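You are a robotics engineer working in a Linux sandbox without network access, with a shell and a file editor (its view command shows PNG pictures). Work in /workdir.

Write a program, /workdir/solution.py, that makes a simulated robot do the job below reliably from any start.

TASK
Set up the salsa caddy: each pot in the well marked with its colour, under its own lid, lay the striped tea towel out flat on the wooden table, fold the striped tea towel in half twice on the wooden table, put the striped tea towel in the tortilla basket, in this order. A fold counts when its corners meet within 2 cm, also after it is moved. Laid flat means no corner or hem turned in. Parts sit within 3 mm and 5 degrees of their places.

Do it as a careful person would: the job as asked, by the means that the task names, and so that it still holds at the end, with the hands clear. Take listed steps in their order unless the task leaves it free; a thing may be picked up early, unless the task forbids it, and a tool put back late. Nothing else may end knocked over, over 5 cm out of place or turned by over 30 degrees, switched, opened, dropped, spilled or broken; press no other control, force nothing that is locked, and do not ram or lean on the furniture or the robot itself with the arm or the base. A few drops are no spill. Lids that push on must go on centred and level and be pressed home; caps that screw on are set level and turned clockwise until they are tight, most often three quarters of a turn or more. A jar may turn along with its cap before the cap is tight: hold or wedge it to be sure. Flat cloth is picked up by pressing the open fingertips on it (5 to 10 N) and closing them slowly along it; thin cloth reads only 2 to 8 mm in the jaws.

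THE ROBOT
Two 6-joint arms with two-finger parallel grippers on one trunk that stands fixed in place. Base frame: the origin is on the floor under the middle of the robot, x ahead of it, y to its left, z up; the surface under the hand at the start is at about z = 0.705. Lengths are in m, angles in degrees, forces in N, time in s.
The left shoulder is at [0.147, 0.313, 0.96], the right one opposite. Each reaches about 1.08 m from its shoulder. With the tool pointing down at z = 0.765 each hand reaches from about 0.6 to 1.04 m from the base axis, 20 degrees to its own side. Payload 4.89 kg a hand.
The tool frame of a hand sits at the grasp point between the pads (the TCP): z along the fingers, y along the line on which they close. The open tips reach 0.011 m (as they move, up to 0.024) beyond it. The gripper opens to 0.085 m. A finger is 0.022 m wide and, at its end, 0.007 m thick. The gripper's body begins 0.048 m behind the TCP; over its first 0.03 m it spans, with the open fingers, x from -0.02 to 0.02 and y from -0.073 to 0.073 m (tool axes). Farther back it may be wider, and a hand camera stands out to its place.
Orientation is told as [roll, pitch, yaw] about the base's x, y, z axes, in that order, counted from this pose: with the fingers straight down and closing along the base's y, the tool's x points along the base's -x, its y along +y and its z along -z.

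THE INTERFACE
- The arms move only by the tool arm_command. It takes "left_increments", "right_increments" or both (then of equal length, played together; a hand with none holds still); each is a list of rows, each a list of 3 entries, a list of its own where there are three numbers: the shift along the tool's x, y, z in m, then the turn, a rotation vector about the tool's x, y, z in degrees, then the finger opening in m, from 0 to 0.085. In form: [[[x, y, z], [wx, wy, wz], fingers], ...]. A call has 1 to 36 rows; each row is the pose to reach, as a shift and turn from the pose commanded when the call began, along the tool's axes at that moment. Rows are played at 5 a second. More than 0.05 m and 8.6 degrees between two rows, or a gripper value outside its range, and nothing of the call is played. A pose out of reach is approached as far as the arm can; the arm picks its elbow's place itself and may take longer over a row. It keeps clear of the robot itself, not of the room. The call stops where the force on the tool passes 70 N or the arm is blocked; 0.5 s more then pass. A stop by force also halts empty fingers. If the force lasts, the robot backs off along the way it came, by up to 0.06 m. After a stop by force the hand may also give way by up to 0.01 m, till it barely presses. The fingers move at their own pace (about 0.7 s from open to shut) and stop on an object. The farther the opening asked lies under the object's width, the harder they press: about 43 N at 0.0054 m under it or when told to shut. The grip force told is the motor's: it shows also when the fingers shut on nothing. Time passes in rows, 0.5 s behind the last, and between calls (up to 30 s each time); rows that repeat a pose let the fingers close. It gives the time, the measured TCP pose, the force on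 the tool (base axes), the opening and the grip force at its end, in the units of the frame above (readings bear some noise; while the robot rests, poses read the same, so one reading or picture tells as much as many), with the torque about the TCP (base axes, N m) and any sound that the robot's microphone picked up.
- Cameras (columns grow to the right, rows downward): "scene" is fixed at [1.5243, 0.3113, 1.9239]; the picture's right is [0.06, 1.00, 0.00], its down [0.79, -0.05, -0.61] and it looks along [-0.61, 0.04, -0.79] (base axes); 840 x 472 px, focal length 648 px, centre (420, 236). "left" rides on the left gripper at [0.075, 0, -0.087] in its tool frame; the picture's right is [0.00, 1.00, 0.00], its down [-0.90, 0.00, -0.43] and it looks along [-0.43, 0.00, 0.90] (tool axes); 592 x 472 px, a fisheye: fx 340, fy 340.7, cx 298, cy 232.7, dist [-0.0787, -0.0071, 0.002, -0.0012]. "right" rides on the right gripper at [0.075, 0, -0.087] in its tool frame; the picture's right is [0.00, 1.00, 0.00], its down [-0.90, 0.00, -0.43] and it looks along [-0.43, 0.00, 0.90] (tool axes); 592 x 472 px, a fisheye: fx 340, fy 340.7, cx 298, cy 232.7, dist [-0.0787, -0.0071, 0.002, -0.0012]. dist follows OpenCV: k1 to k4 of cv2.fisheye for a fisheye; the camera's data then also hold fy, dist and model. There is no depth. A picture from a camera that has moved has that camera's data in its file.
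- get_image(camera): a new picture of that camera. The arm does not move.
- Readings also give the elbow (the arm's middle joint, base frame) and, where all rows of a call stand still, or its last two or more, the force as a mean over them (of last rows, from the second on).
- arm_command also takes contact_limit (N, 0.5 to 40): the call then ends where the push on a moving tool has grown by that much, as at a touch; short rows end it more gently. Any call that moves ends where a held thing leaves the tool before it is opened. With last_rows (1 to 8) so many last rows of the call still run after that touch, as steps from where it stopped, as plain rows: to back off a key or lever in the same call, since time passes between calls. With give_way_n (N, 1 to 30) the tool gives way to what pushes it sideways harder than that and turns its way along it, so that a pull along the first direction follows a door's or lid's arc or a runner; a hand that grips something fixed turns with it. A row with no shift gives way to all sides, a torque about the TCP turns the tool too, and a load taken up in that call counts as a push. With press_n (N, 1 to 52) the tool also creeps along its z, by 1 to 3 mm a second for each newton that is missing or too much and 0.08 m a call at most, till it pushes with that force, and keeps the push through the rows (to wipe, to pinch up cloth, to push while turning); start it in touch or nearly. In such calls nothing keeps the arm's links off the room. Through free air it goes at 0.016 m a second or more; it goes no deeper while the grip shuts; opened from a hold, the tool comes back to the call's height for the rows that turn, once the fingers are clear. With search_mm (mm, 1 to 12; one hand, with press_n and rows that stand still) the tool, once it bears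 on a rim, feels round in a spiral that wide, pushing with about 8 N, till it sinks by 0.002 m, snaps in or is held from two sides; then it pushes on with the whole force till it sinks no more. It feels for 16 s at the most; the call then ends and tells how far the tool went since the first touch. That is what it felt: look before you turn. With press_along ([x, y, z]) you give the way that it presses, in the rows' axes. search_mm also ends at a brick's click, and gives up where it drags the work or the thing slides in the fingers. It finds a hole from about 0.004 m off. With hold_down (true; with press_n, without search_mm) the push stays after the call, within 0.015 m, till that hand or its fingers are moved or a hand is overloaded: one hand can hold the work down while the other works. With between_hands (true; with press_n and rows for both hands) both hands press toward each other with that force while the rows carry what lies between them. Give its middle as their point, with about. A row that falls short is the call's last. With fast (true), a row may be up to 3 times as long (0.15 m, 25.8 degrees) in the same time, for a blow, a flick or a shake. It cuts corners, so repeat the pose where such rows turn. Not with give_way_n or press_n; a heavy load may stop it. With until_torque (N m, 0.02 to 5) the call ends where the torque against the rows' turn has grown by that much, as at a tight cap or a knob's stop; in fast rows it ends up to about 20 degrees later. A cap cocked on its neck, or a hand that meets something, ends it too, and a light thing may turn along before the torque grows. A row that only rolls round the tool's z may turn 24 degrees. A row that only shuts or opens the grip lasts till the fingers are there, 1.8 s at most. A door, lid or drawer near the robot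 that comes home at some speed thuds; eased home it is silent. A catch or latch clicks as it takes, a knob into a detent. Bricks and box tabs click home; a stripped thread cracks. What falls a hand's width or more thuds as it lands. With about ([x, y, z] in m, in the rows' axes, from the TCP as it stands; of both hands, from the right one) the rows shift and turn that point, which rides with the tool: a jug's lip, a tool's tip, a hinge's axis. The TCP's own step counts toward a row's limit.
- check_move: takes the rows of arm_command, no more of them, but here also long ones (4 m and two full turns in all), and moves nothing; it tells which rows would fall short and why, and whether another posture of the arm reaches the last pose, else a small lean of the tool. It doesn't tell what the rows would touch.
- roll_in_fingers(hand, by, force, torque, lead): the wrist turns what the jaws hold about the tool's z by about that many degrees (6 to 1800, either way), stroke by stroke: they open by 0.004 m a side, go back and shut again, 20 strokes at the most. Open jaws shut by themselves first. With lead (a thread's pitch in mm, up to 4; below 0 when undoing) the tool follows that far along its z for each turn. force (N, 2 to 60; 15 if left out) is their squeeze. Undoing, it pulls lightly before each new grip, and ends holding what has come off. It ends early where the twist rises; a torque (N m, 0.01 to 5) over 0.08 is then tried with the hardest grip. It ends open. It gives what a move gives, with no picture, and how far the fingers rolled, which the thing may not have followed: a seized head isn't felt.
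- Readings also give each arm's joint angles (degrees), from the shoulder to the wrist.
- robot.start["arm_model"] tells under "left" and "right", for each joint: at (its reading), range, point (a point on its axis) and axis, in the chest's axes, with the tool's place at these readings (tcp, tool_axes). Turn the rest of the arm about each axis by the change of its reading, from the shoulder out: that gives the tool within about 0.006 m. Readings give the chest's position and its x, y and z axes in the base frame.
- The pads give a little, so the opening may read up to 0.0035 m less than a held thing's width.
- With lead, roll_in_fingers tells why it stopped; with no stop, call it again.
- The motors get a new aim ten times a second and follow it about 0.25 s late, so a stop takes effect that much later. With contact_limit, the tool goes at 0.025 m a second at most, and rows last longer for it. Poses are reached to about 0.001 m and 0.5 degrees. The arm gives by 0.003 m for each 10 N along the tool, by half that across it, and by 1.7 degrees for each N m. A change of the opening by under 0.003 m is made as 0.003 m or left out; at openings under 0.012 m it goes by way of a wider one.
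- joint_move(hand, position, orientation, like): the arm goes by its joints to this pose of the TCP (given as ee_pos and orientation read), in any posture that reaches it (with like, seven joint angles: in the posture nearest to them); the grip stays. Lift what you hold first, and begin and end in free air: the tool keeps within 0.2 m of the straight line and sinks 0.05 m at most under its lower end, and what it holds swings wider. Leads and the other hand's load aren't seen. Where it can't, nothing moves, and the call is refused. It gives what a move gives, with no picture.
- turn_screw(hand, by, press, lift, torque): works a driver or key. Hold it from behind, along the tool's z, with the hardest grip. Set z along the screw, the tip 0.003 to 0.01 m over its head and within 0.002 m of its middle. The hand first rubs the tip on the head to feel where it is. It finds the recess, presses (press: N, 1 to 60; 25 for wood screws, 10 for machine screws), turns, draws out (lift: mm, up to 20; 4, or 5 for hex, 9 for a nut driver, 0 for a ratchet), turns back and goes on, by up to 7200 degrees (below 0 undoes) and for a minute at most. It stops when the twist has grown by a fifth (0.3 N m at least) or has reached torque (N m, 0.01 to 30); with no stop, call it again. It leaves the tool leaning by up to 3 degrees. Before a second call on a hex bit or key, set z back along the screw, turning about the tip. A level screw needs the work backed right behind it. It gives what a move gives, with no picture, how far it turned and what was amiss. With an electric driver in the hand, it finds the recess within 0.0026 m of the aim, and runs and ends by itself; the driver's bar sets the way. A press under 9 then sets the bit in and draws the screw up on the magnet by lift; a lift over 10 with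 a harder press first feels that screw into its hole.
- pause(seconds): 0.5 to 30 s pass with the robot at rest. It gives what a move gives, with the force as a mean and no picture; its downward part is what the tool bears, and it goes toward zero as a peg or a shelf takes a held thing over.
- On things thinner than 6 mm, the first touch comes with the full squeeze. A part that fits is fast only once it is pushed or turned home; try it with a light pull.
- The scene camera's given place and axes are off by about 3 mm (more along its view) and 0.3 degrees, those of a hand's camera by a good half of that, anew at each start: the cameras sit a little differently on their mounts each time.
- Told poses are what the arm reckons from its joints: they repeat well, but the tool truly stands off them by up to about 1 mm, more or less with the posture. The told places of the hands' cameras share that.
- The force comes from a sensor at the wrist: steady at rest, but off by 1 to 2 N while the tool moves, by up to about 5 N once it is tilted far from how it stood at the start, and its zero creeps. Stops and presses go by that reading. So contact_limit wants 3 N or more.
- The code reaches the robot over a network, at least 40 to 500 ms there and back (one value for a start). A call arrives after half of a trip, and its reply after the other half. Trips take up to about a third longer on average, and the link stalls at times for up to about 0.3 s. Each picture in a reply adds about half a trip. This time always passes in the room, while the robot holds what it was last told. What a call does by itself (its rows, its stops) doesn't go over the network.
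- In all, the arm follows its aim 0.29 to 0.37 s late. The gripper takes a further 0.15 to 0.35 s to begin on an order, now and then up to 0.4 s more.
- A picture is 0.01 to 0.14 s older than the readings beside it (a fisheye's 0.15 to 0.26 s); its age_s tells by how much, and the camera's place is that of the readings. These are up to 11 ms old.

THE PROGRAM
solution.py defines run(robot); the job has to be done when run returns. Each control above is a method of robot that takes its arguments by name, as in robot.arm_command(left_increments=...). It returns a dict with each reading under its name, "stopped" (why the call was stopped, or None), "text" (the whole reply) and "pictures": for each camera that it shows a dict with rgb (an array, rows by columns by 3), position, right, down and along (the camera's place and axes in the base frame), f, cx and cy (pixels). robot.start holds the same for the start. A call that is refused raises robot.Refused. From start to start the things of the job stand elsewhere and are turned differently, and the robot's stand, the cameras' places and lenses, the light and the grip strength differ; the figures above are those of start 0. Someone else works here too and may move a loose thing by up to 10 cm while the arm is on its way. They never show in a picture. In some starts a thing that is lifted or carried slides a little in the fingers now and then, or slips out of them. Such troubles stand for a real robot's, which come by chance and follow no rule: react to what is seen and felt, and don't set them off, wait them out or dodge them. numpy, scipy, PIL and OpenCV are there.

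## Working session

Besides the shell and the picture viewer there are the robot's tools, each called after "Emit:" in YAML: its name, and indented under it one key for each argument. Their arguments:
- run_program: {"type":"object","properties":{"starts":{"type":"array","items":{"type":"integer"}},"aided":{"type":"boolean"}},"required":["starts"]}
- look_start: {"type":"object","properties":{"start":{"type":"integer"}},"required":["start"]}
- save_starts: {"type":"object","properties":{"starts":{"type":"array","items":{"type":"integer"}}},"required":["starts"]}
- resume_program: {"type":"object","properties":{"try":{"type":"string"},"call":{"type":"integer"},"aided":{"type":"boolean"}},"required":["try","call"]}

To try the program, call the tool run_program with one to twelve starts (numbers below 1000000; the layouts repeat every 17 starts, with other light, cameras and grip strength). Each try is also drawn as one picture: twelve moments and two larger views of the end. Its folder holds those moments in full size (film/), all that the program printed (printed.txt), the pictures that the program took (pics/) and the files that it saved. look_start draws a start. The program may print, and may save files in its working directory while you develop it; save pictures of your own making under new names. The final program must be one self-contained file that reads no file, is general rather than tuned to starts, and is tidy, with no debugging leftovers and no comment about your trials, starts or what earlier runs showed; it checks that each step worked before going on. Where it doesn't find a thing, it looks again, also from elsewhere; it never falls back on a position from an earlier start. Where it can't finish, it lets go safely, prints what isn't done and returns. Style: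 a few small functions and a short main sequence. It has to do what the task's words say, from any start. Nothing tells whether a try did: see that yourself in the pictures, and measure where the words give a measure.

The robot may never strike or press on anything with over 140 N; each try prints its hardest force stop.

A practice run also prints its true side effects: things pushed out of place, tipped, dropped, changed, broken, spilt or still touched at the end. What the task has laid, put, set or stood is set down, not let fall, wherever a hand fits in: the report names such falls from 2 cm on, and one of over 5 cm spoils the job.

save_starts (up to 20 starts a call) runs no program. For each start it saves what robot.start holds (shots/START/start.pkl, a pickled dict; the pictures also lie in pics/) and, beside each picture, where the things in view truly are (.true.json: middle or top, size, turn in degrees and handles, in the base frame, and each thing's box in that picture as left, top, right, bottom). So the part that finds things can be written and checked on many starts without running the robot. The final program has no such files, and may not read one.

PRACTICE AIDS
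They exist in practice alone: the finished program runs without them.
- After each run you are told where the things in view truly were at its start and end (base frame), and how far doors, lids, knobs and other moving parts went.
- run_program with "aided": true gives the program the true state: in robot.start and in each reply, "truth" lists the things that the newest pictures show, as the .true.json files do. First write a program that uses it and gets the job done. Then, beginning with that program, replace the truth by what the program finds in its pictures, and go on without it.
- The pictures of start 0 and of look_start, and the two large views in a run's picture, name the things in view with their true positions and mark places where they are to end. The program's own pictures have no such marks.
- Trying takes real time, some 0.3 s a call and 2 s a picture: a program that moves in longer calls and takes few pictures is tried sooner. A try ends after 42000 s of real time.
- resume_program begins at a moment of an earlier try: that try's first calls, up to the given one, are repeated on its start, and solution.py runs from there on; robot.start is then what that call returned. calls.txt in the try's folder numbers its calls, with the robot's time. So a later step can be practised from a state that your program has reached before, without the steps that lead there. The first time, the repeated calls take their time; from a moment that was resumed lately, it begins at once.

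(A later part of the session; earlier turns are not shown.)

```bash
cd /workdir && wc -l src/*.py && cat src/60_towel.py
```

```text
  165 src/10_geom.py
  105 src/20_arms.py
  133 src/30_ware.py
  157 src/40_salsa.py
  235 src/50_see_towel.py
  408 src/60_towel.py
   16 src/70_main.py
 1219 total


# ---------------------------------------------------------------- handling the towel

PINCH, TOUCH = 0.04, TABLE + 0.026          # the opening for a pinch; the TCP's height with the fingertips on the table
OTHER = {'left': 'right', 'right': 'left'}
Fold = namedtuple('Fold', 'before opening lean rest tilt leave')
Fold.__doc__ = """The towel's size before; the far hand's opening and how each hand leans away from the other; where the hands set
the fold down, from the middle of the table's edge, and how tilted; where they then go, ahead and up."""
FOLDS = (Fold(np.array([WIDE, LONG]), opening=PINCH, lean={'right': 0, 'left': 0}, rest=(0.245, 0), tilt=0, leave=(0.035, 0.008)),
         Fold(np.array([LONG / 2, WIDE]), opening=0.048, lean={'right': 0, 'left': 12}, rest=(0.19, -0.03), tilt=12, leave=(0.008, 0.048)))
BACK, INSET = 0.047, 0.0005
PACKET = np.array([WIDE / 2, LONG / 2])


def at_both_ends(fold, half, *poses, opening=None):
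    """Waypoints for the hands at the ends of a fold, from poses (middle, height, heading, tilt) of it."""
    return {hand: [To(at(xy + side * half * ray(angle), TOUCH + rise), angle, opening,
                      chain([0, tilt, 0], side * fold.lean[hand] * at(ray(angle + 90), 0)))
                   for xy, rise, angle, tilt in poses] for hand, side in SIDE.items()}


class Towel:
    """Works on the towel in the room between the table's edge, the caddy and the basket."""

    def __init__(self, arms, caddy):
        wells = np.array(list(caddy.wells.values()))
        self.arms, self.holding, self.crest = arms, set(), None
        self.edge, self.y = wells[:, 0].mean() - 0.14, wells[:, 1].min() - 0.33
        self.edge = self.find_edge()
        self.basket = self.find_basket(np.array([self.edge + 0.46, self.y + 0.07]))
        self.home = self.basket.middle

    # looking

    def aside(self, hand):
        return To(at((self.edge + 0.12, self.y + 0.42 * SIDE[hand]), 1.08), 0, OPEN)

    def view(self, xy, z=TABLE + 0.455, yaw=0):
        self.arms.move({'left': [To(at(xy, z), yaw, OPEN)], 'right': [self.aside('right')]})
        return self.arms.picture('left')

    def room(self):
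        return Grid((self.edge, self.edge + 0.36), (self.y - 0.275, self.y + 0.275), 0.002)

    def look(self):
        """The towel on the table; it is fetched there if it lies in the basket."""
        for shift in ((0, 0), (0, 0), (0.05, 0.1), (0.05, -0.1)):
            cloth = Cloth(self.view(np.add((self.edge + 0.175, self.y), shift)), self.room())
            if cloth.area > 0.008:
                return cloth
            self.fetch(self.look_in_basket())
        raise GiveUp('the towel is not to be seen')

    def look_in_basket(self):
        middle = self.basket.middle
        return Cloth(self.view((min(middle[0] + 0.01, 0.83), middle[1]), TABLE + 0.3), Grid.around(middle, 0.2, 0.002), TABLE + 0.01)

    def look_closely(self):
        """The whole of the folded towel."""
        cloth = self.look()
        return Cloth(self.view(cloth.box().middle + (0.02, 0), TABLE + 0.3), self.room()).whole()

    def find_edge(self):
        for shift in (0, -0.08, 0.08):
            edge = find_table_edge(self.view((self.edge + 0.175 + shift, self.y)))
            if edge:
                return edge + 0.004
        raise GiveUp("the table's edge is not to be seen")

    def find_basket(self, near):
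        for shift in ((0, 0), (-0.05, 0.15), (-0.05, -0.15)):
            basket = find_basket(self.view(near + shift - (0.04, 0), TABLE + 0.345), near + shift)
            if basket:
                return basket._replace(middle=basket.middle + 0.002)
        raise GiveUp('the tortilla basket is not to be seen')

    # moving the basket

    def slide_basket(self, goal):
        """Take the basket by its left wall and slide it to a place, square to the table's edge."""
        arms, wall = self.arms, (BASKET[1] + 0.006) / 2
        for _ in range(5):
            middle, angle, _ = self.basket
            print('BASKET', r3(middle - goal), angle)
            if np.linalg.norm(middle - goal) < 0.012 and abs(angle) < 4:
                return
            grasp, end = at(middle + wall * ray(angle + 90), TABLE + 0.04), at(goal + (0, wall), TABLE + 0.04)
            lean = max(np.linalg.norm(lean_to_reach('left', position + 0.1 * UP)) for position in (grasp, end))
            arms.move({'left': [To(grasp + rise * UP, angle, 0.045, lean * at(ray(angle - 90), 0)) for rise in (0.1, 0.03)]})
            if not arms.move({'left': [arms.toward('left', grasp)]}, step=0.005, contact_limit=5):
                arms.move({'left': [To(opening=0.002)]})
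                if 0.003 < arms.opening('left') < 0.02:
                    arms.move({'left': [To(end, 0, lean=(0, -lean, 0))]}, step=0.012)
                    middle = goal
                arms.move({'left': [To(opening=0.03)]})
            arms.move({'left': [arms.above('left', 0.08)]})
            self.basket = self.find_basket(middle)
        raise GiveUp('the tortilla basket cannot be moved')

    def make_room(self):
        """Ease the basket back from its own place as far as the flat towel needs."""
        self.slide_basket(self.home + (np.clip(self.edge + 0.495 - self.home[0], 0, 0.035), 0))

    # taking hold, carrying and letting go

    def holds(self, hand):
        return self.arms.opening(hand) > 0.0004

    def carry(self, ways, step=0.035):
        if self.arms.move(ways, step) or not all(map(self.holds, self.holding)):
            raise Lost

    def hover(self, spots):
        """Bring the hands to just above {hand: waypoint}; those that come from afar come from higher up."""
        afar = any(np.linalg.norm(self.arms.position(hand)[:2] - spot.position[:2]) > 0.05 for hand, spot in spots.items())
        self.carry({hand: [spot._replace(position=at(spot.position, TOUCH + rise), opening=spot.opening or PINCH)
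                           for rise in (0.13, 0.04)[not afar:]] for hand, spot in spots.items()}, 0.045)

    def gather(self, spots, draw=0.0, force=6):
        """Shut the jaws on cloth at {hand: waypoint}; meanwhile the hands may draw inward, so that the inner fingers stay put."""
        arms = self.arms
        self.hover(spots)
        arms.move({hand: [arms.above(hand, -0.048)] for hand in spots}, step=0.005, contact_limit=4)
        if max(arms.position(hand)[2] for hand in spots) < TOUCH + 0.022:
            arms.move({hand: [To(), To()] for hand in spots}, press_n=force)
            arms.move({hand: [aim._replace(position=aim.position - share * draw * SIDE[hand] * at(ray(aim.yaw + 90), 0),
                                           opening=aim.opening + share * (0.012 - aim.opening)) for share in (1 / 3, 2 / 3, 1)]
                       for hand, aim in arms.aim.items() if hand in spots}, step=0.004, press_n=force)
            arms.move({hand: [arms.above(hand, 0.003)._replace(opening=0)] for hand in spots})

    def pinch(self, spots, draw=0.0, force=6):
        """Gather cloth and lift it a little; tells whether each of the hands holds some."""
        arms = self.arms
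        self.gather(spots, draw, force)
        arms.move({hand: [arms.above(hand, 0.03)] for hand in spots}, step=0.015)
        self.holding |= {hand for hand in spots if self.holds(hand) and arms.aim[hand].opening == 0}
        return self.holding >= set(spots)

    def abreast(self, span, *way, opening=None):
        """Waypoints (distance from the table's edge, height) for both hands, side by side."""
        return {hand: [To(at((max(self.edge + x, 0.31), self.y + span / 2 * side), TOUCH + rise), 0, opening) for x, rise in way]
                for hand, side in SIDE.items()}

    def stretch(self, height, most):
        """Hold the towel up between the hands and part them till it is taut; gives the span."""
        def span():
            return np.linalg.norm(self.arms.position('left') - self.arms.position('right'))
        self.carry(self.abreast(np.clip(span() - 0.015, 0.17, most), (0.18, height)))
        self.arms.move(self.abreast(most, (0.18, height)), step=0.005, contact_limit=3)
        if not all(map(self.holds, SIDE)):
            raise Lost
        print('   SPAN', r3(span() - 0.004))
        return span() - 0.004

    def spread(self, span, way, x):
        """Draw the stretched towel down onto the table. The pinched ends land moving inward, so that no tip
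        gets under them, and the opening fingers stroke them out again."""
        self.carry(self.abreast(span, *way, (x, 0.025)), 0.03)
        self.carry(self.abreast(span - 0.04, (x + np.copysign(0.02, way[-1][0] - x), 0.002)), 0.008)
        self.arms.move({hand: [To()] + out for hand, out in self.abreast(span + PINCH + 0.012, (x, 0.002), opening=PINCH).items()},
                       step=0.006, press_n=3)
        self.rise()

    def rise(self):
        self.arms.move({hand: [self.arms.above(hand, 0.09)] for hand in self.holding})
        self.holding = set()

    def let_go(self, hands):
        arms = self.arms
        for hand in hands:
            arms.move({hand: [To(opening=PINCH), arms.above(hand, max(0.9 - arms.position(hand)[2], 0)), self.aside(hand)]})
        self.holding -= set(hands)

    def put_down(self):
        """Lay whatever is still held down in the middle of the room and let go."""
        arms = self.arms
        self.holding = set(filter(self.holds, self.holding))
        self.let_go(sorted(set(SIDE) - self.holding))
        if self.holding:
            way = ((0.1, 1.0), (0.17, TOUCH + 0.015)) if len(self.holding) == 2 else ((-0.08, 1.15), (0.17, TOUCH + 0.015))
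            arms.move({hand: [To(at((self.edge + 0.16, self.y + y * SIDE[hand]), z), 0) for y, z in way] for hand in self.holding})
            arms.move({hand: [To(opening=PINCH)] for hand in self.holding})
            self.rise()

    def fetch(self, cloth):
        """Bring the towel from the basket back onto the table."""
        if cloth.area > 0.004:
            if self.pinch({'left': To(cloth.pinch_spot(self.basket.middle, [90], 0.008)[0], 0)}):
                self.arms.move({'left': [To(at(self.basket.middle, TABLE + 0.42))]})
            self.put_down()

    # laying it out flat

    def take_tip(self, cloth, tip, hand, attempt):
        """Pinch along the stripes or across them: a slanting pinch would crease the corner into a dog-ear."""
        angles = wrap(cloth.stripes(tip.point + 0.03 * tip.inward) + np.array([0, 90]), 180, heading(tip.inward))
        yaws = sorted(wrap(angles + 90 * SIDE[hand]), key=abs)
        yaws = [wrap(yaws[0], 180) if abs(yaws[0]) > 130 else yaws[0]] + [yaw for yaw in yaws[1:] if abs(yaw) < 110]
        xy, angle = cloth.pinch_spot(tip.point + 0.033 * tip.inward, np.add(yaws, 90), 0.004 + 0.003 * attempt)
        return self.pinch({hand: To(xy, angle - 90)}, force=6 + attempt)

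    def take_tail(self, holder):
        """Let the towel hang from one hand, trail its lowest corner over the table and take that with the other hand.
        Where it hangs short, it is trailed once more and lower."""
        hand, side, arms = OTHER[holder], SIDE[holder], self.arms
        start, path = np.array([self.edge + 0.08, self.y - 0.13 * side]), np.array([0.17, 0.35 * side])
        for way in (((0.3, 0.36), (0.75, 0.34), (1, 0.22)), ((0.1, 0.22), (0.45, 0.16), (0.8, 0.14), (0.95, 0.08))):
            self.carry({holder: [arms.above(holder, 0.15), To(at(start, TOUCH + 0.53), 0), To(), To()], hand: [self.aside(hand)]}, 0.045)
            self.carry({holder: [To(at(start + share * path, TOUCH + rise)) for share, rise in way]}, 0.03)
            for attempt in range(3):
                self.carry({hand: [To(at(start + (0.1, 0.03 * side), TABLE + 0.32), 0, OPEN)]}, 0.045)
                cloth = Cloth(arms.picture(hand), self.room())
                tip = cloth.area > 0.003 and min(cloth.tips(), key=lambda tip: unit(path) @ tip.point + 0.01 * np.clip(tip.flaw, 1, 3))
                print('   TAIL', tip and r3([np.linalg.norm(tip.point - arms.position(holder)[:2]), tip.flaw], 2))
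                if not tip or np.linalg.norm(tip.point - arms.position(holder)[:2]) < 0.2:
                    break
                if self.take_tip(cloth, tip, hand, attempt):
                    return
            self.carry({hand: [self.aside(hand)]}, 0.045)
        raise Lost

    def open_up(self, cloth, attempt):
        """Stretch the towel between opposite corners and lay it down, which brings a long hem to the top.
        A short span shows that the first hand has missed its corner, so that hand takes the new tail."""
        tips = sorted(cloth.tips(), key=lambda tip: np.clip(tip.flaw, 1, 2) + 3 * tip.bulk)
        tip = tips[attempt // 2 % len(tips)]
        holder = 'right' if tip.point[1] < cloth.points[:, 1].mean() else 'left'
        self.arms.move({OTHER[holder]: [self.aside(OTHER[holder])]})
        if not self.take_tip(cloth, tip, holder, attempt % 2):
            raise Lost
        self.take_tail(holder)
        span = self.stretch(0.31, 0.45)
        if span < 0.39:
            self.let_go([holder])
            self.take_tail(OTHER[holder])
            span = self.stretch(0.31, 0.45)
        self.spread(span, [(0.4, 0.3)], 0.07)

    def lay_by_hem(self, hem):
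        """Lift the towel by the ends of a long hem and draw it onto the table again, the same face up."""
        if not self.pinch({hand: To(getattr(hem, hand), heading(hem.left - hem.right) - 90) for hand in SIDE}, draw=0.017):
            raise Lost
        high = WIDE + 0.032
        span = self.stretch(high, LONG - 0.06)
        if hem.side > 0:
            self.spread(span, [(-0.04, high), (-0.04, high - 0.14)], WIDE - 0.006)
        else:
            self.spread(span, [(WIDE + 0.142, high)], 0.048)

    def stroke_out(self, cloth, corner):
        """Push a turned-in corner outward with the closed fingertips."""
        outward = unit(np.sign(corner - cloth.box().middle)) @ [ray(cloth.box().angle), ray(cloth.box().angle + 90)]
        hand = 'left' if outward[1] > 0 else 'right'
        start, yaw = corner - 0.07 * outward, wrap(heading(outward) - 90, 180)
        self.carry({hand: [To(at(start, TOUCH + rise), yaw, 0) for rise in (0.13, 0.005)], OTHER[hand]: [self.aside(OTHER[hand])]})
        self.arms.move({hand: [To(at(corner, TOUCH + 0.003))]}, step=0.005, contact_limit=5)
        self.arms.move({hand: [self.arms.above(hand, 0.09)]})

    def flatten(self):
        """Lay the towel by a long hem till it is flat; open it up where no such hem shows or that does not help."""
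        passes, failures = 0, 0
        for _ in range(60):
            cloth = self.look()
            whole = cloth.whole()
            print('LOOK', r3([whole.area / LONG / WIDE, whole.unevenness()], 2), r3([c.flaw for c in whole.corners()], 1), r3(whole.box().size))
            if whole.unevenness() < 1:
                return whole
            ears, hems = whole.dog_ears(), cloth.long_hems()
            try:
                if ears and passes in (3, 6):
                    print('DO stroke', len(ears))
                    for corner in ears:
                        self.stroke_out(whole, corner)
                    passes += 1
                elif hems and passes < 8 and failures < 2:
                    hem = hems[(failures + (passes == 5)) % len(hems)]
                    print('DO hem', hem.side)
                    self.lay_by_hem(hem)
                    passes += 1
                else:
                    print('DO open')
                    passes = 0
                    self.open_up(cloth, failures)
                failures = 0
            except Lost:
                print('LOST')
                failures += 1
                self.put_down()
        raise GiveUp('the towel does not lie flat')

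    # folding and stowing

    def bare_hem(self, cloth):
        """A pinch mostly takes only the upper of two hems. Then draw that one back from the middle and smooth it out again.
        Gives the places on the lower one and on the first fold at which to lift the towel."""
        arms, (hem, spine), white = self.arms, cloth.halving_line((0, 0.013)), cloth.white_side()
        way, yaw = unit(spine - hem), heading(spine - hem)

        def middle_of_hem(inset):
            picture = arms.picture('right')
            return find_step(picture, find_step(picture, hem, way, 0.02) + inset * way, white, 0.004) - inset * way

        self.hover({'right': To(hem + 0.02 * way, yaw, 0.032),
                    'left': To(spine, yaw, FOLDS[1].opening, FOLDS[1].lean['left'] * at(ray(yaw + 90), 0))})
        spine, hem = find_step(arms.picture('left'), spine - 0.01 * way, white, 0.005) + 0.01 * way, middle_of_hem(0.016)
        self.gather({'right': To(hem + 0.02 * way, yaw, 0.032)}, force=5)
        print('TOP', arms.opening('right'), r3(hem, 4), r3(spine, 4))
        if not self.holds('right'):
            raise Lost
        arms.move({'right': [arms.above('right', 0.008), To(at(hem + (BACK + 0.002) * way, TOUCH + 0.012))]}, step=0.005)
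        hem = middle_of_hem(0.007)
        print('BOTTOM', r3(hem, 4))
        arms.move({'right': [To(at(hem + BACK * way, TOUCH + rise)) for rise in (0.012, 0.005)]}, step=0.005)
        arms.move({'right': [To(), To()]}, press_n=5)
        arms.move({'right': [To(opening=opening) for opening in (0.01, 0.023, 0.036, 0.036)]}, press_n=5)
        arms.move({'right': [arms.above('right', 0.035)]})
        return hem + INSET * way, spine

    def fold(self, line, fold):
        """Lift the towel by both ends of its middle line, so that the halves hang together. Turn it square to the
        table's edge and draw it over that onto the table again, the fold ahead."""
        arms, (near, far) = self.arms, line
        middle, start, half = (near + far) / 2, heading(far - near), np.linalg.norm(far - near) / 2
        openings = {'right': PINCH, 'left': fold.opening}
        for shift in (0, 0.003, 0.006):
            spots = at_both_ends(fold, half, (middle + shift * ray(start), 0, start, 0))
            held = self.pinch({hand: spots[hand][0]._replace(opening=openings[hand]) for hand in SIDE if hand not in self.holding})
            print('GRIP', 1 + (fold is FOLDS[1]), arms.opening('right'), arms.opening('left'))
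            if held:
                break
        else:
            raise Lost
        half = np.linalg.norm((arms.position('left') - arms.position('right'))[:2]) / 2
        high, rest = fold.before[1] / 2 + 0.035, np.add((self.edge, self.y), fold.rest)
        back = np.array([max(self.edge - 0.05, 0.3), rest[1]])
        aloft = [(middle + (back - middle) * share, high, start + (90 - start) * share, 0) for share in np.linspace(0, 1, 5)]
        self.carry(at_both_ends(fold, half - 0.0015, *aloft, (back, 0.07, 90, 0)), 0.025)
        self.carry(at_both_ends(fold, half - 0.0005, ((self.edge + 0.03, rest[1]), 0.03, 90, 0),
                                (rest - (0.025, 0), 0.025, 90, fold.tilt), (rest, 0.008, 90, fold.tilt)), 0.02)
        arms.move({hand: [To(opening=0.02)] for hand in SIDE})
        arms.move(at_both_ends(fold, half, (rest + (fold.leave[0], 0), fold.leave[1], 90, fold.tilt)), step=0.012)
        self.rise()
        self.crest = rest, half

    def fold_and_check(self, cloth, fold, after):
        """Make a fold, again if the pinch failed, and check the shape that it leaves."""
        for _ in range(3):
            try:
                self.fold(cloth.halving_line((0.016, 0.016)) if fold is FOLDS[0] else self.bare_hem(cloth), fold)
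            except Lost:
                print('LOST IN FOLD')
                self.put_down()
            cloth = self.look_closely()
            print('FOLDED', 1 + (fold is FOLDS[1]), r3(cloth.box().size), r3(cloth.area / cloth.box().size.prod(), 2))
            if cloth.measures(after):
                return cloth
            if not cloth.measures(fold.before):
                break
        raise Lost

    def take_again(self):
        """Take the ends of the last fold, which still stand up, by their faces. The fingers ahead do most of the closing."""
        arms, fold, (rest, half) = self.arms, FOLDS[1], self.crest

        def free_hands(ahead, rise, opening):
            ways = at_both_ends(fold, half, (rest + (ahead, 0), rise, 90, fold.tilt), opening=opening)
            return {hand: way for hand, way in ways.items() if hand not in self.holding}

        self.carry(free_hands(0.012, 0.12, 0.045), 0.045)
        for rise in (0.005, 0.002):
            self.carry(free_hands(0.012, 0.035, 0.045))
            arms.move(free_hands(0.012, rise, 0.045), step=0.005, contact_limit=6)
            arms.move(free_hands(-0.002, rise, 0), step=0.004)
            self.holding = set(filter(self.holds, SIDE))
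            print('AGAIN', rise, arms.opening('right'), arms.opening('left'))
            if len(self.holding) == 2:
                return
        raise Lost

    def stow(self):
        """Bring the basket up behind the folded towel, lift the fold over the rim and draw the rest in after it."""
        rest, half = self.crest
        self.slide_basket(rest + (0.173, 0))
        self.take_again()
        way = ((-0.16, 0.085, 0), (-0.07, 0.1, 0), (0.015, 0.085, -12), (0.045, 0.05, -17), (0.062, 0.014, -17))
        self.carry(at_both_ends(FOLDS[1], half - 0.001, *[((self.basket.middle[0] + x, rest[1]), rise, 90, tilt) for x, rise, tilt in way]), 0.018)
        self.arms.move({hand: [To(opening=0.02)] for hand in SIDE})
        self.rise()
        cloth = self.look_in_basket().whole()
        print('FOLDED', 3, r3(cloth.box().size), r3(cloth.area / cloth.box().size.prod(), 2), r3(cloth.box().middle - self.basket.middle))
        if not cloth.measures(PACKET) or np.linalg.norm(cloth.box().middle - self.basket.middle) > 0.035:
            raise Lost

    def put_away(self):
        """Fold the flat towel twice and stow it; begin again from the flat towel whenever that goes wrong."""
        self.make_room()
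        for _ in range(6):
            try:
                cloth = self.fold_and_check(self.flatten(), FOLDS[0], FOLDS[1].before)
                self.fold_and_check(cloth, FOLDS[1], PACKET)
                self.stow()
                return self.slide_basket(self.home)
            except Lost:
                print('LOST FOLD')
                self.put_down()
                self.make_room()
        raise GiveUp('the towel is not folded and in the basket')
```

```bash
cd /workdir && cat src/50_see_towel.py src/70_main.py
```

```text
# ---------------------------------------------------------------- seeing the towel and its surroundings

LONG, WIDE = 0.434, 0.311
BASKET, BASKET_RIM = np.array([0.214, 0.278]), TABLE + 0.036
Box = namedtuple('Box', 'middle angle size')       # a level rectangle; size is along the angle and across it
Tip = namedtuple('Tip', 'point inward along across flaw bulk')
Tip.__doc__ = """A tip of the outline with its ways into the cloth. The flaw is under 1 for a flat corner of the towel;
the bulk is the share of its surroundings that the cloth covers."""
Hem = namedtuple('Hem', 'right left side')         # side is 1 if the cloth lies toward the robot


class Lost(Exception):
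    """The towel is not where, or not as, it should be."""


def warmth(rgb):
    """About 0 for white, 0.5 to 1 for wood, more for the stripes."""
    return ndimage.gaussian_filter(np.log(rgb[..., 0] / rgb[..., 2]), 0.6)


def corners_of(box):
    return box.middle + (np.array([(-1, -1), (1, -1), (1, 1), (-1, 1)]) * box.size / 2) @ [ray(box.angle), ray(box.angle + 90)]


def find_table_edge(picture):
    """The x at which the bright, warm table top begins."""
    x, y, _ = picture['position']
    grid = Grid((x - 0.135, x + 0.05), (y - 0.2, y + 0.2), 0.001)
    rgb, seen = sample(picture, grid.points(TABLE))
    wood = warmth(rgb) + np.log(rgb[..., 0])
    steps = np.median((wood[6:] - wood[:-6]) * seen[:-6], 1)
    return grid.xy[3 + steps.argmax(), 0, 0] if steps.max() > 0.25 else None


def find_basket(picture, near):
    """The basket by its walls, which are yellower than all around them, or None."""
    grid, best = Grid.around((0, 0), 0.3, 0.003), (0.03, None)
    sizes = [tuple(np.rint((BASKET[::-1] + margin) / grid.cell).astype(int) | 1) for margin in (-0.018, 0.012, 0.042)]
    for angle in np.arange(-36, 37, 1.5):
        xy = near + grid.xy @ np.array([ray(angle), ray(angle + 90)])
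        rgb, seen = sample(picture, np.dstack([xy, np.full(xy.shape[:2], BASKET_RIM)]))
        yellow = np.log(rgb[..., 1] ** 2 / rgb[..., 0] / rgb[..., 2])
        yellow = np.clip(yellow - np.median(yellow[seen]), 0, 0.1) * seen
        sums = [cv2.boxFilter(yellow, -1, size, normalize=False) for size in sizes]
        walls, ground = np.diff(sums, axis=0) / np.diff(np.prod(sizes, 1))[:, None, None]
        if np.max(walls - ground) > best[0]:
            best = np.max(walls - ground), Box(xy[np.unravel_index(np.argmax(walls - ground), walls.shape)], angle, BASKET)
    return best[1]


def find_step(picture, point, way, width):
    """The sharpest edge about a point that crosses a direction, rather one that leads into the white."""
    offsets = np.arange(-0.016, 0.016, 0.0005)
    xy = point + offsets[:, None, None] * way + np.linspace(-width, width, 17)[:, None] * ray(heading(way) + 90)
    whiteness = np.log(sample(picture, np.dstack([xy, np.full(xy.shape[:2], TABLE + 0.002)]))[0][..., 2] + 30)
    steps = whiteness[6:] - whiteness[:-6]
    score = ndimage.gaussian_filter(np.maximum(steps, -0.5 * steps).mean(1), 1.5)
    print('   STEP', r3(offsets[3 + score.argmax()], 4), r3(score.max(), 2))
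    if score.max() < 0.12:
        raise Lost
    return point + offsets[3 + score.argmax()] * way


class Cloth:
    """The towel's white bands in one steep picture, with the stripes between them."""

    def __init__(self, picture, grid, z=TABLE + 0.002):
        self.rgb, self.seen = sample(picture, grid.points(z))
        self.grid, self.warm = grid, warmth(self.rgb)
        self.white = self.white_bands(self.rgb, self.seen)
        body = ndimage.binary_fill_holes(grid.morph(self.white, cv2.MORPH_CLOSE, 0.022))
        self.cover(body & grid.morph(biggest(grid.morph(body, cv2.MORPH_OPEN, 0.016)), cv2.MORPH_DILATE, 0.014), self.white)
        rows, columns = np.gradient(grid.blur(self.warm, 0.002))
        self.grain = -(rows + 1j * columns) ** 2 * (self.depth > 0.004)      # twice the stripes' direction
        self.lay = np.arctan2(grid.blur(self.grain.imag, 0.01), grid.blur(self.grain.real, 0.01))
        self.white_depth = grid.depth(self.white & self.mask)

    def cover(self, mask, sharp):
        """Take a mask as the cloth; its rim counts where it is sharp."""
        self.mask, self.points, self.depth = mask, self.grid.xy[mask], self.grid.depth(mask)
        self.area, self.rim = len(self.points) * self.grid.cell ** 2, mask & sharp & (self.depth < self.grid.cell)

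    def whole(self):
        """The cloth with a stripe that runs along its rim; the stripes farther in teach how it differs from the ground."""
        grid, colour, whole = self.grid, np.log(self.rgb), copy(self)
        stripes = colour[(self.white_depth < -0.003) & (self.depth > 0.004)]
        ground = colour[self.seen & (np.abs(self.depth + 0.022) < 0.008)]
        if min(len(stripes), len(ground)) > 50:
            contrast = stripes.mean(0) - ground.mean(0)
            weights = np.linalg.solve(np.cov(stripes.T) + np.cov(ground.T) + 1e-4 * np.eye(3), contrast)
            hem = ((colour - ground.mean(0)) @ weights > 0.6 * contrast @ weights) & (self.depth > -0.016)
            whole.cover(biggest(grid.morph(grid.morph(self.mask | hem, cv2.MORPH_CLOSE, 0.006), cv2.MORPH_OPEN, 0.006)), True)
        return whole

    def white_bands(self, rgb, seen):
        """Grow the surely white up to sharp edges; glare fades softly into the wood and so stays out."""
        grid, blue = self.grid, rgb[..., 2]
        ground = ndimage.grey_closing(self.warm, size=2 * [int(0.07 / grid.cell)])
        sure = seen & (ground - self.warm > 0.5) & (blue > 1.25 * np.median(blue[seen]))
        sure &= biggest(grid.morph(grid.morph(sure, cv2.MORPH_CLOSE, 0.022), cv2.MORPH_OPEN, 0.02))
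        if not sure.any():
            return sure
        excess, dim = self.warm - np.median(self.warm[sure]), blue / np.median(blue[sure])
        beside_edge = grid.morph(ndimage.gaussian_gradient_magnitude(self.warm, 1) > 0.07, cv2.MORPH_DILATE, 0.012)
        seeds = np.where(sure & beside_edge & (np.abs(excess) < 0.07), 1, 2 * (~seen | (np.abs(excess - 0.1) > 0.32) | (dim < 0.45)))
        image = np.uint8(np.clip(np.dstack([60 + 200 * excess, 100 * dim, 0 * dim]), 0, 255))
        labels = cv2.watershed(np.pad(image, ((1, 1), (1, 1), (0, 0))), np.pad(seeds.astype(np.int32), 1))[1:-1, 1:-1]
        return (labels == 1) | (labels < 0) & (excess < 0.35)

    def inside(self, xy):
        return self.grid.read(self.depth, xy)

    def tips(self):
        hull = cv2.approxPolyDP(cv2.convexHull(np.float32(1000 * self.points)), 6, True)[:, 0].astype(float) / 1000
        return [self.tip_at(point) for point in hull]

    def tip_at(self, point):
        """One of the towel's corners has two straight edges that meet squarely, one of them along the stripes."""
        distance = np.linalg.norm(self.grid.xy - point, axis=-1)
        inward, bulk = unit(self.grid.xy[self.mask & (distance < 0.05)].mean(0) - point), self.mask[distance < 0.05].mean()
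        grain = self.grain[distance < 0.08].sum()
        rim = self.grid.xy[self.rim & (distance > 0.02) & (distance < 0.08)]
        edges = [rim[side * (rim - point) @ ray(heading(inward) + 90) > 0] for side in (1, -1)]
        if min(map(len, edges)) < 10:
            return Tip(point, inward, inward, inward, 9.0, bulk)
        ways, normals = np.array([np.linalg.svd(edge - edge.mean(0))[2] for edge in edges]).swapaxes(0, 1)
        apex = np.linalg.lstsq(normals, [edge.mean(0) @ normal for edge, normal in zip(edges, normals)], rcond=None)[0]
        along, across = sorted((way * np.sign(way @ inward) for way in ways), key=lambda way: abs(wrap(2 * heading(way) - np.degrees(np.angle(grain)))))
        flaw = max(np.linalg.norm(self.points - apex, axis=1).min() / 0.008, abs(along @ across) / 0.25,
                   max(np.std(edge @ normal) for edge, normal in zip(edges, normals)) / 0.0027,
                   abs(wrap(2 * heading(along) - np.degrees(np.angle(grain)))) / 25)
        return Tip(apex if flaw < 2 else point, inward, along, across, flaw, bulk)

    def pinch_spot(self, point, angles, margin):
        """The place nearest to a point where both fingertips rest on cloth, and the line along which they close."""
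        spots = Grid.around(point, 0.09, 0.002).xy.reshape(-1, 2)
        best = (np.inf, None, None)
        for angle in angles:
            tips = np.array(list(product((-0.0235, 0, 0.0235), (-0.008, 0.008)))) @ [ray(angle), ray(angle + 90)]
            cost = np.linalg.norm(spots - point, axis=1) + 5 * np.maximum(margin - self.inside(spots[:, None] + tips).min(1), 0)
            best = min(best, (cost.min(), spots[cost.argmin()], angle), key=lambda choice: choice[0])
        return best[1:]

    def stripes(self, xy, reach=0.04):
        """The heading of the stripes about a point."""
        return np.degrees(np.angle(self.grain[np.linalg.norm(self.grid.xy - xy, axis=-1) < reach].sum())) / 2

    def parallel(self, angle):
        """1 where the stripes run at this heading, -1 where they run across it."""
        return np.cos(self.lay - np.radians(2 * angle))

    def long_bands(self):
        """The middle lines, from right to left, of the white bands that show for nearly the towel's length."""
        across, along = np.moveaxis(Grid((-0.24, 0.24), (-0.3, 0.3), 0.003).xy[..., None], 2, 0)
        runs, bands = [], []
        for angle, bend in product(range(30, 151, 3), (-0.5, 0, 0.5)):
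            xy = self.points.mean(0) + along * ray(angle) + (across + bend * along ** 2) * ray(angle + 90)
            inside = self.grid.read(np.minimum(1000 * self.white_depth - 1.5, self.parallel(angle) - 0.3), xy) > 0
            labels, _ = ndimage.label(inside, [[0, 0, 0], [1, 1, 1], [0, 0, 0]])
            runs += [xy[run][0] for run in ndimage.find_objects(labels) if run[1].stop - run[1].start > 100]
        for run in sorted(runs, key=len, reverse=True):
            if all(np.linalg.norm(band - run[len(run) // 2], axis=1).min() > 0.025 for band in bands):
                shifts = np.outer(np.linspace(-0.016, 0.016, 17), ray(heading(run[-1] - run[0]) + 90))
                middle = shifts[self.grid.read(self.white_depth, run[:, None] + shifts).argmax(1)]
                bands.append(run + ndimage.median_filter(middle, (21, 1)))
        return bands

    def long_hems(self):
        """Where to pinch the long hems that lie on top: in their outermost white band, near its ends. Those with
        flat corners come first, and of these the far one, since drawing the towel over the table's edge smooths it."""
        hems, tips = [], self.tips()
        for band in self.long_bands():
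            angle = heading(band[-1] - band[0])
            across, neighbour = ray(angle + 90), (self.parallel(angle) > 0.6) & (self.white_depth > 0.009)
            beside = [self.grid.read(neighbour, band + np.array([0.04, 0.05])[:, None, None] * side * across).max(0).mean() for side in (1, -1)]
            if min(beside) > 0.3 or max(beside) < 0.45:
                continue
            side, spots = np.sign(beside[0] - beside[1]), []
            merit = min(0.003 * len(band), 0.41) + 0.008 * side
            for end, inward in ((band[0], ray(angle)), (band[-1], -ray(angle))):
                spot = end + 0.03 * inward - 0.014 * side * across
                tip = min(tips, key=lambda tip: np.linalg.norm(tip.point - end))
                if np.linalg.norm(tip.point - end) < 0.06:
                    spot += inward * min((tip.point - end) @ inward, 0)
                    merit += 0.08 * (2 - np.clip(tip.flaw, 1, 2))
                spots.append(self.pinch_spot(spot, [angle], 0.004)[0])
            hems.append((merit, Hem(*spots, side)))
        return [hem for _, hem in sorted(hems, key=lambda pair: -pair[0])]

    def box(self):
        """The least rectangle around the outline, its first size more along x."""
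        middle, size, angle = cv2.minAreaRect(np.float32(1000 * self.points))
        return Box(np.array(middle) / 1000, wrap(angle, 90), np.array(size)[::1 if abs(wrap(angle, 180)) < 45 else -1] / 1000)

    def corners(self):
        """The tips nearest to the corners of the box."""
        return [self.tip_at(self.points[np.linalg.norm(self.points - xy, axis=1).argmin()]) for xy in corners_of(self.box())]

    def unevenness(self):
        """Under 1 if the towel lies flat: it has its full size, and no corner or hem is turned in."""
        corners = self.corners()
        a, b, c, d = (corner.point for corner in corners)
        sides = np.linalg.norm([b - a, c - d, d - a, c - b], axis=1)
        return max(*(corner.flaw / 1.15 for corner in corners), *np.abs(sides - (WIDE, WIDE, LONG, LONG)) / 0.014,
                   (1 - self.area / WIDE / LONG) / 0.035)

    def measures(self, size):
        """Whether the outline is a well filled rectangle of about this size."""
        found = self.box().size if self.area else np.zeros(2)
        return np.abs(found - size - 0.004).max() < 0.02 and self.area > 0.9 * found.prod()

    def dog_ears(self):
        """The corners of the box that a towel which otherwise lies flat leaves bare."""
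        if not self.measures(np.array([WIDE, LONG])):
            return []
        return [xy for xy, tip in zip(corners_of(self.box()), self.corners())
                if tip.flaw > 1.15 and 0.007 < np.linalg.norm(self.points - xy, axis=1).min() < 0.04]

    def halving_line(self, insets=(0, 0)):
        """Two points, near its ends, of the line that runs away from the robot and halves the cloth."""
        axes = np.array([ray(self.box().angle), ray(self.box().angle + 90)])
        along, across = axes @ self.points.T
        core = along[np.abs(across - across.mean()) < 0.025]
        ends = np.percentile(core, 0.5) + insets[0], np.percentile(core, 99.5) - insets[1]
        return np.array([(end, (np.max(section) + np.min(section)) / 2) for end in ends
                         for section in [across[np.abs(along - end) < 0.022]]]) @ axes

    def white_side(self):
        """The way from the stripe's edge that halves the towel into the white beside it."""
        box = self.box()
        along, across = [ray(box.angle), ray(box.angle + 90)] @ (self.grid.xy[self.white & self.mask] - box.middle).T
        offsets = across[along > 0] - np.percentile(across[along > 0], (0.5, 99.5)).mean()
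        return ray(box.angle + 90) * np.sign(offsets[np.abs(offsets) < 0.024].mean())


# ---------------------------------------------------------------- the job

def run(robot):
    arms, todo = Arms(robot), ['set up the salsa caddy', 'lay out, fold and stow the tea towel']
    try:
        arms.move({'right': [To([0.45, -0.25, 1.1], 0)], 'left': [To([0.575, 0.58, 1.05], 0)]})
        salsa = Salsa(arms)
        salsa.set_up()
        todo.pop(0)
        Towel(arms, salsa.caddy).put_away()
        print('The job is done.')
    except GiveUp as reason:
        print(f"Stopped because {reason}. Not done: {'; '.join(todo)}.")
    arms.move({hand: [arms.above(hand, max(1.05 - arms.position(hand)[2], 0))] for hand in SIDE})
```

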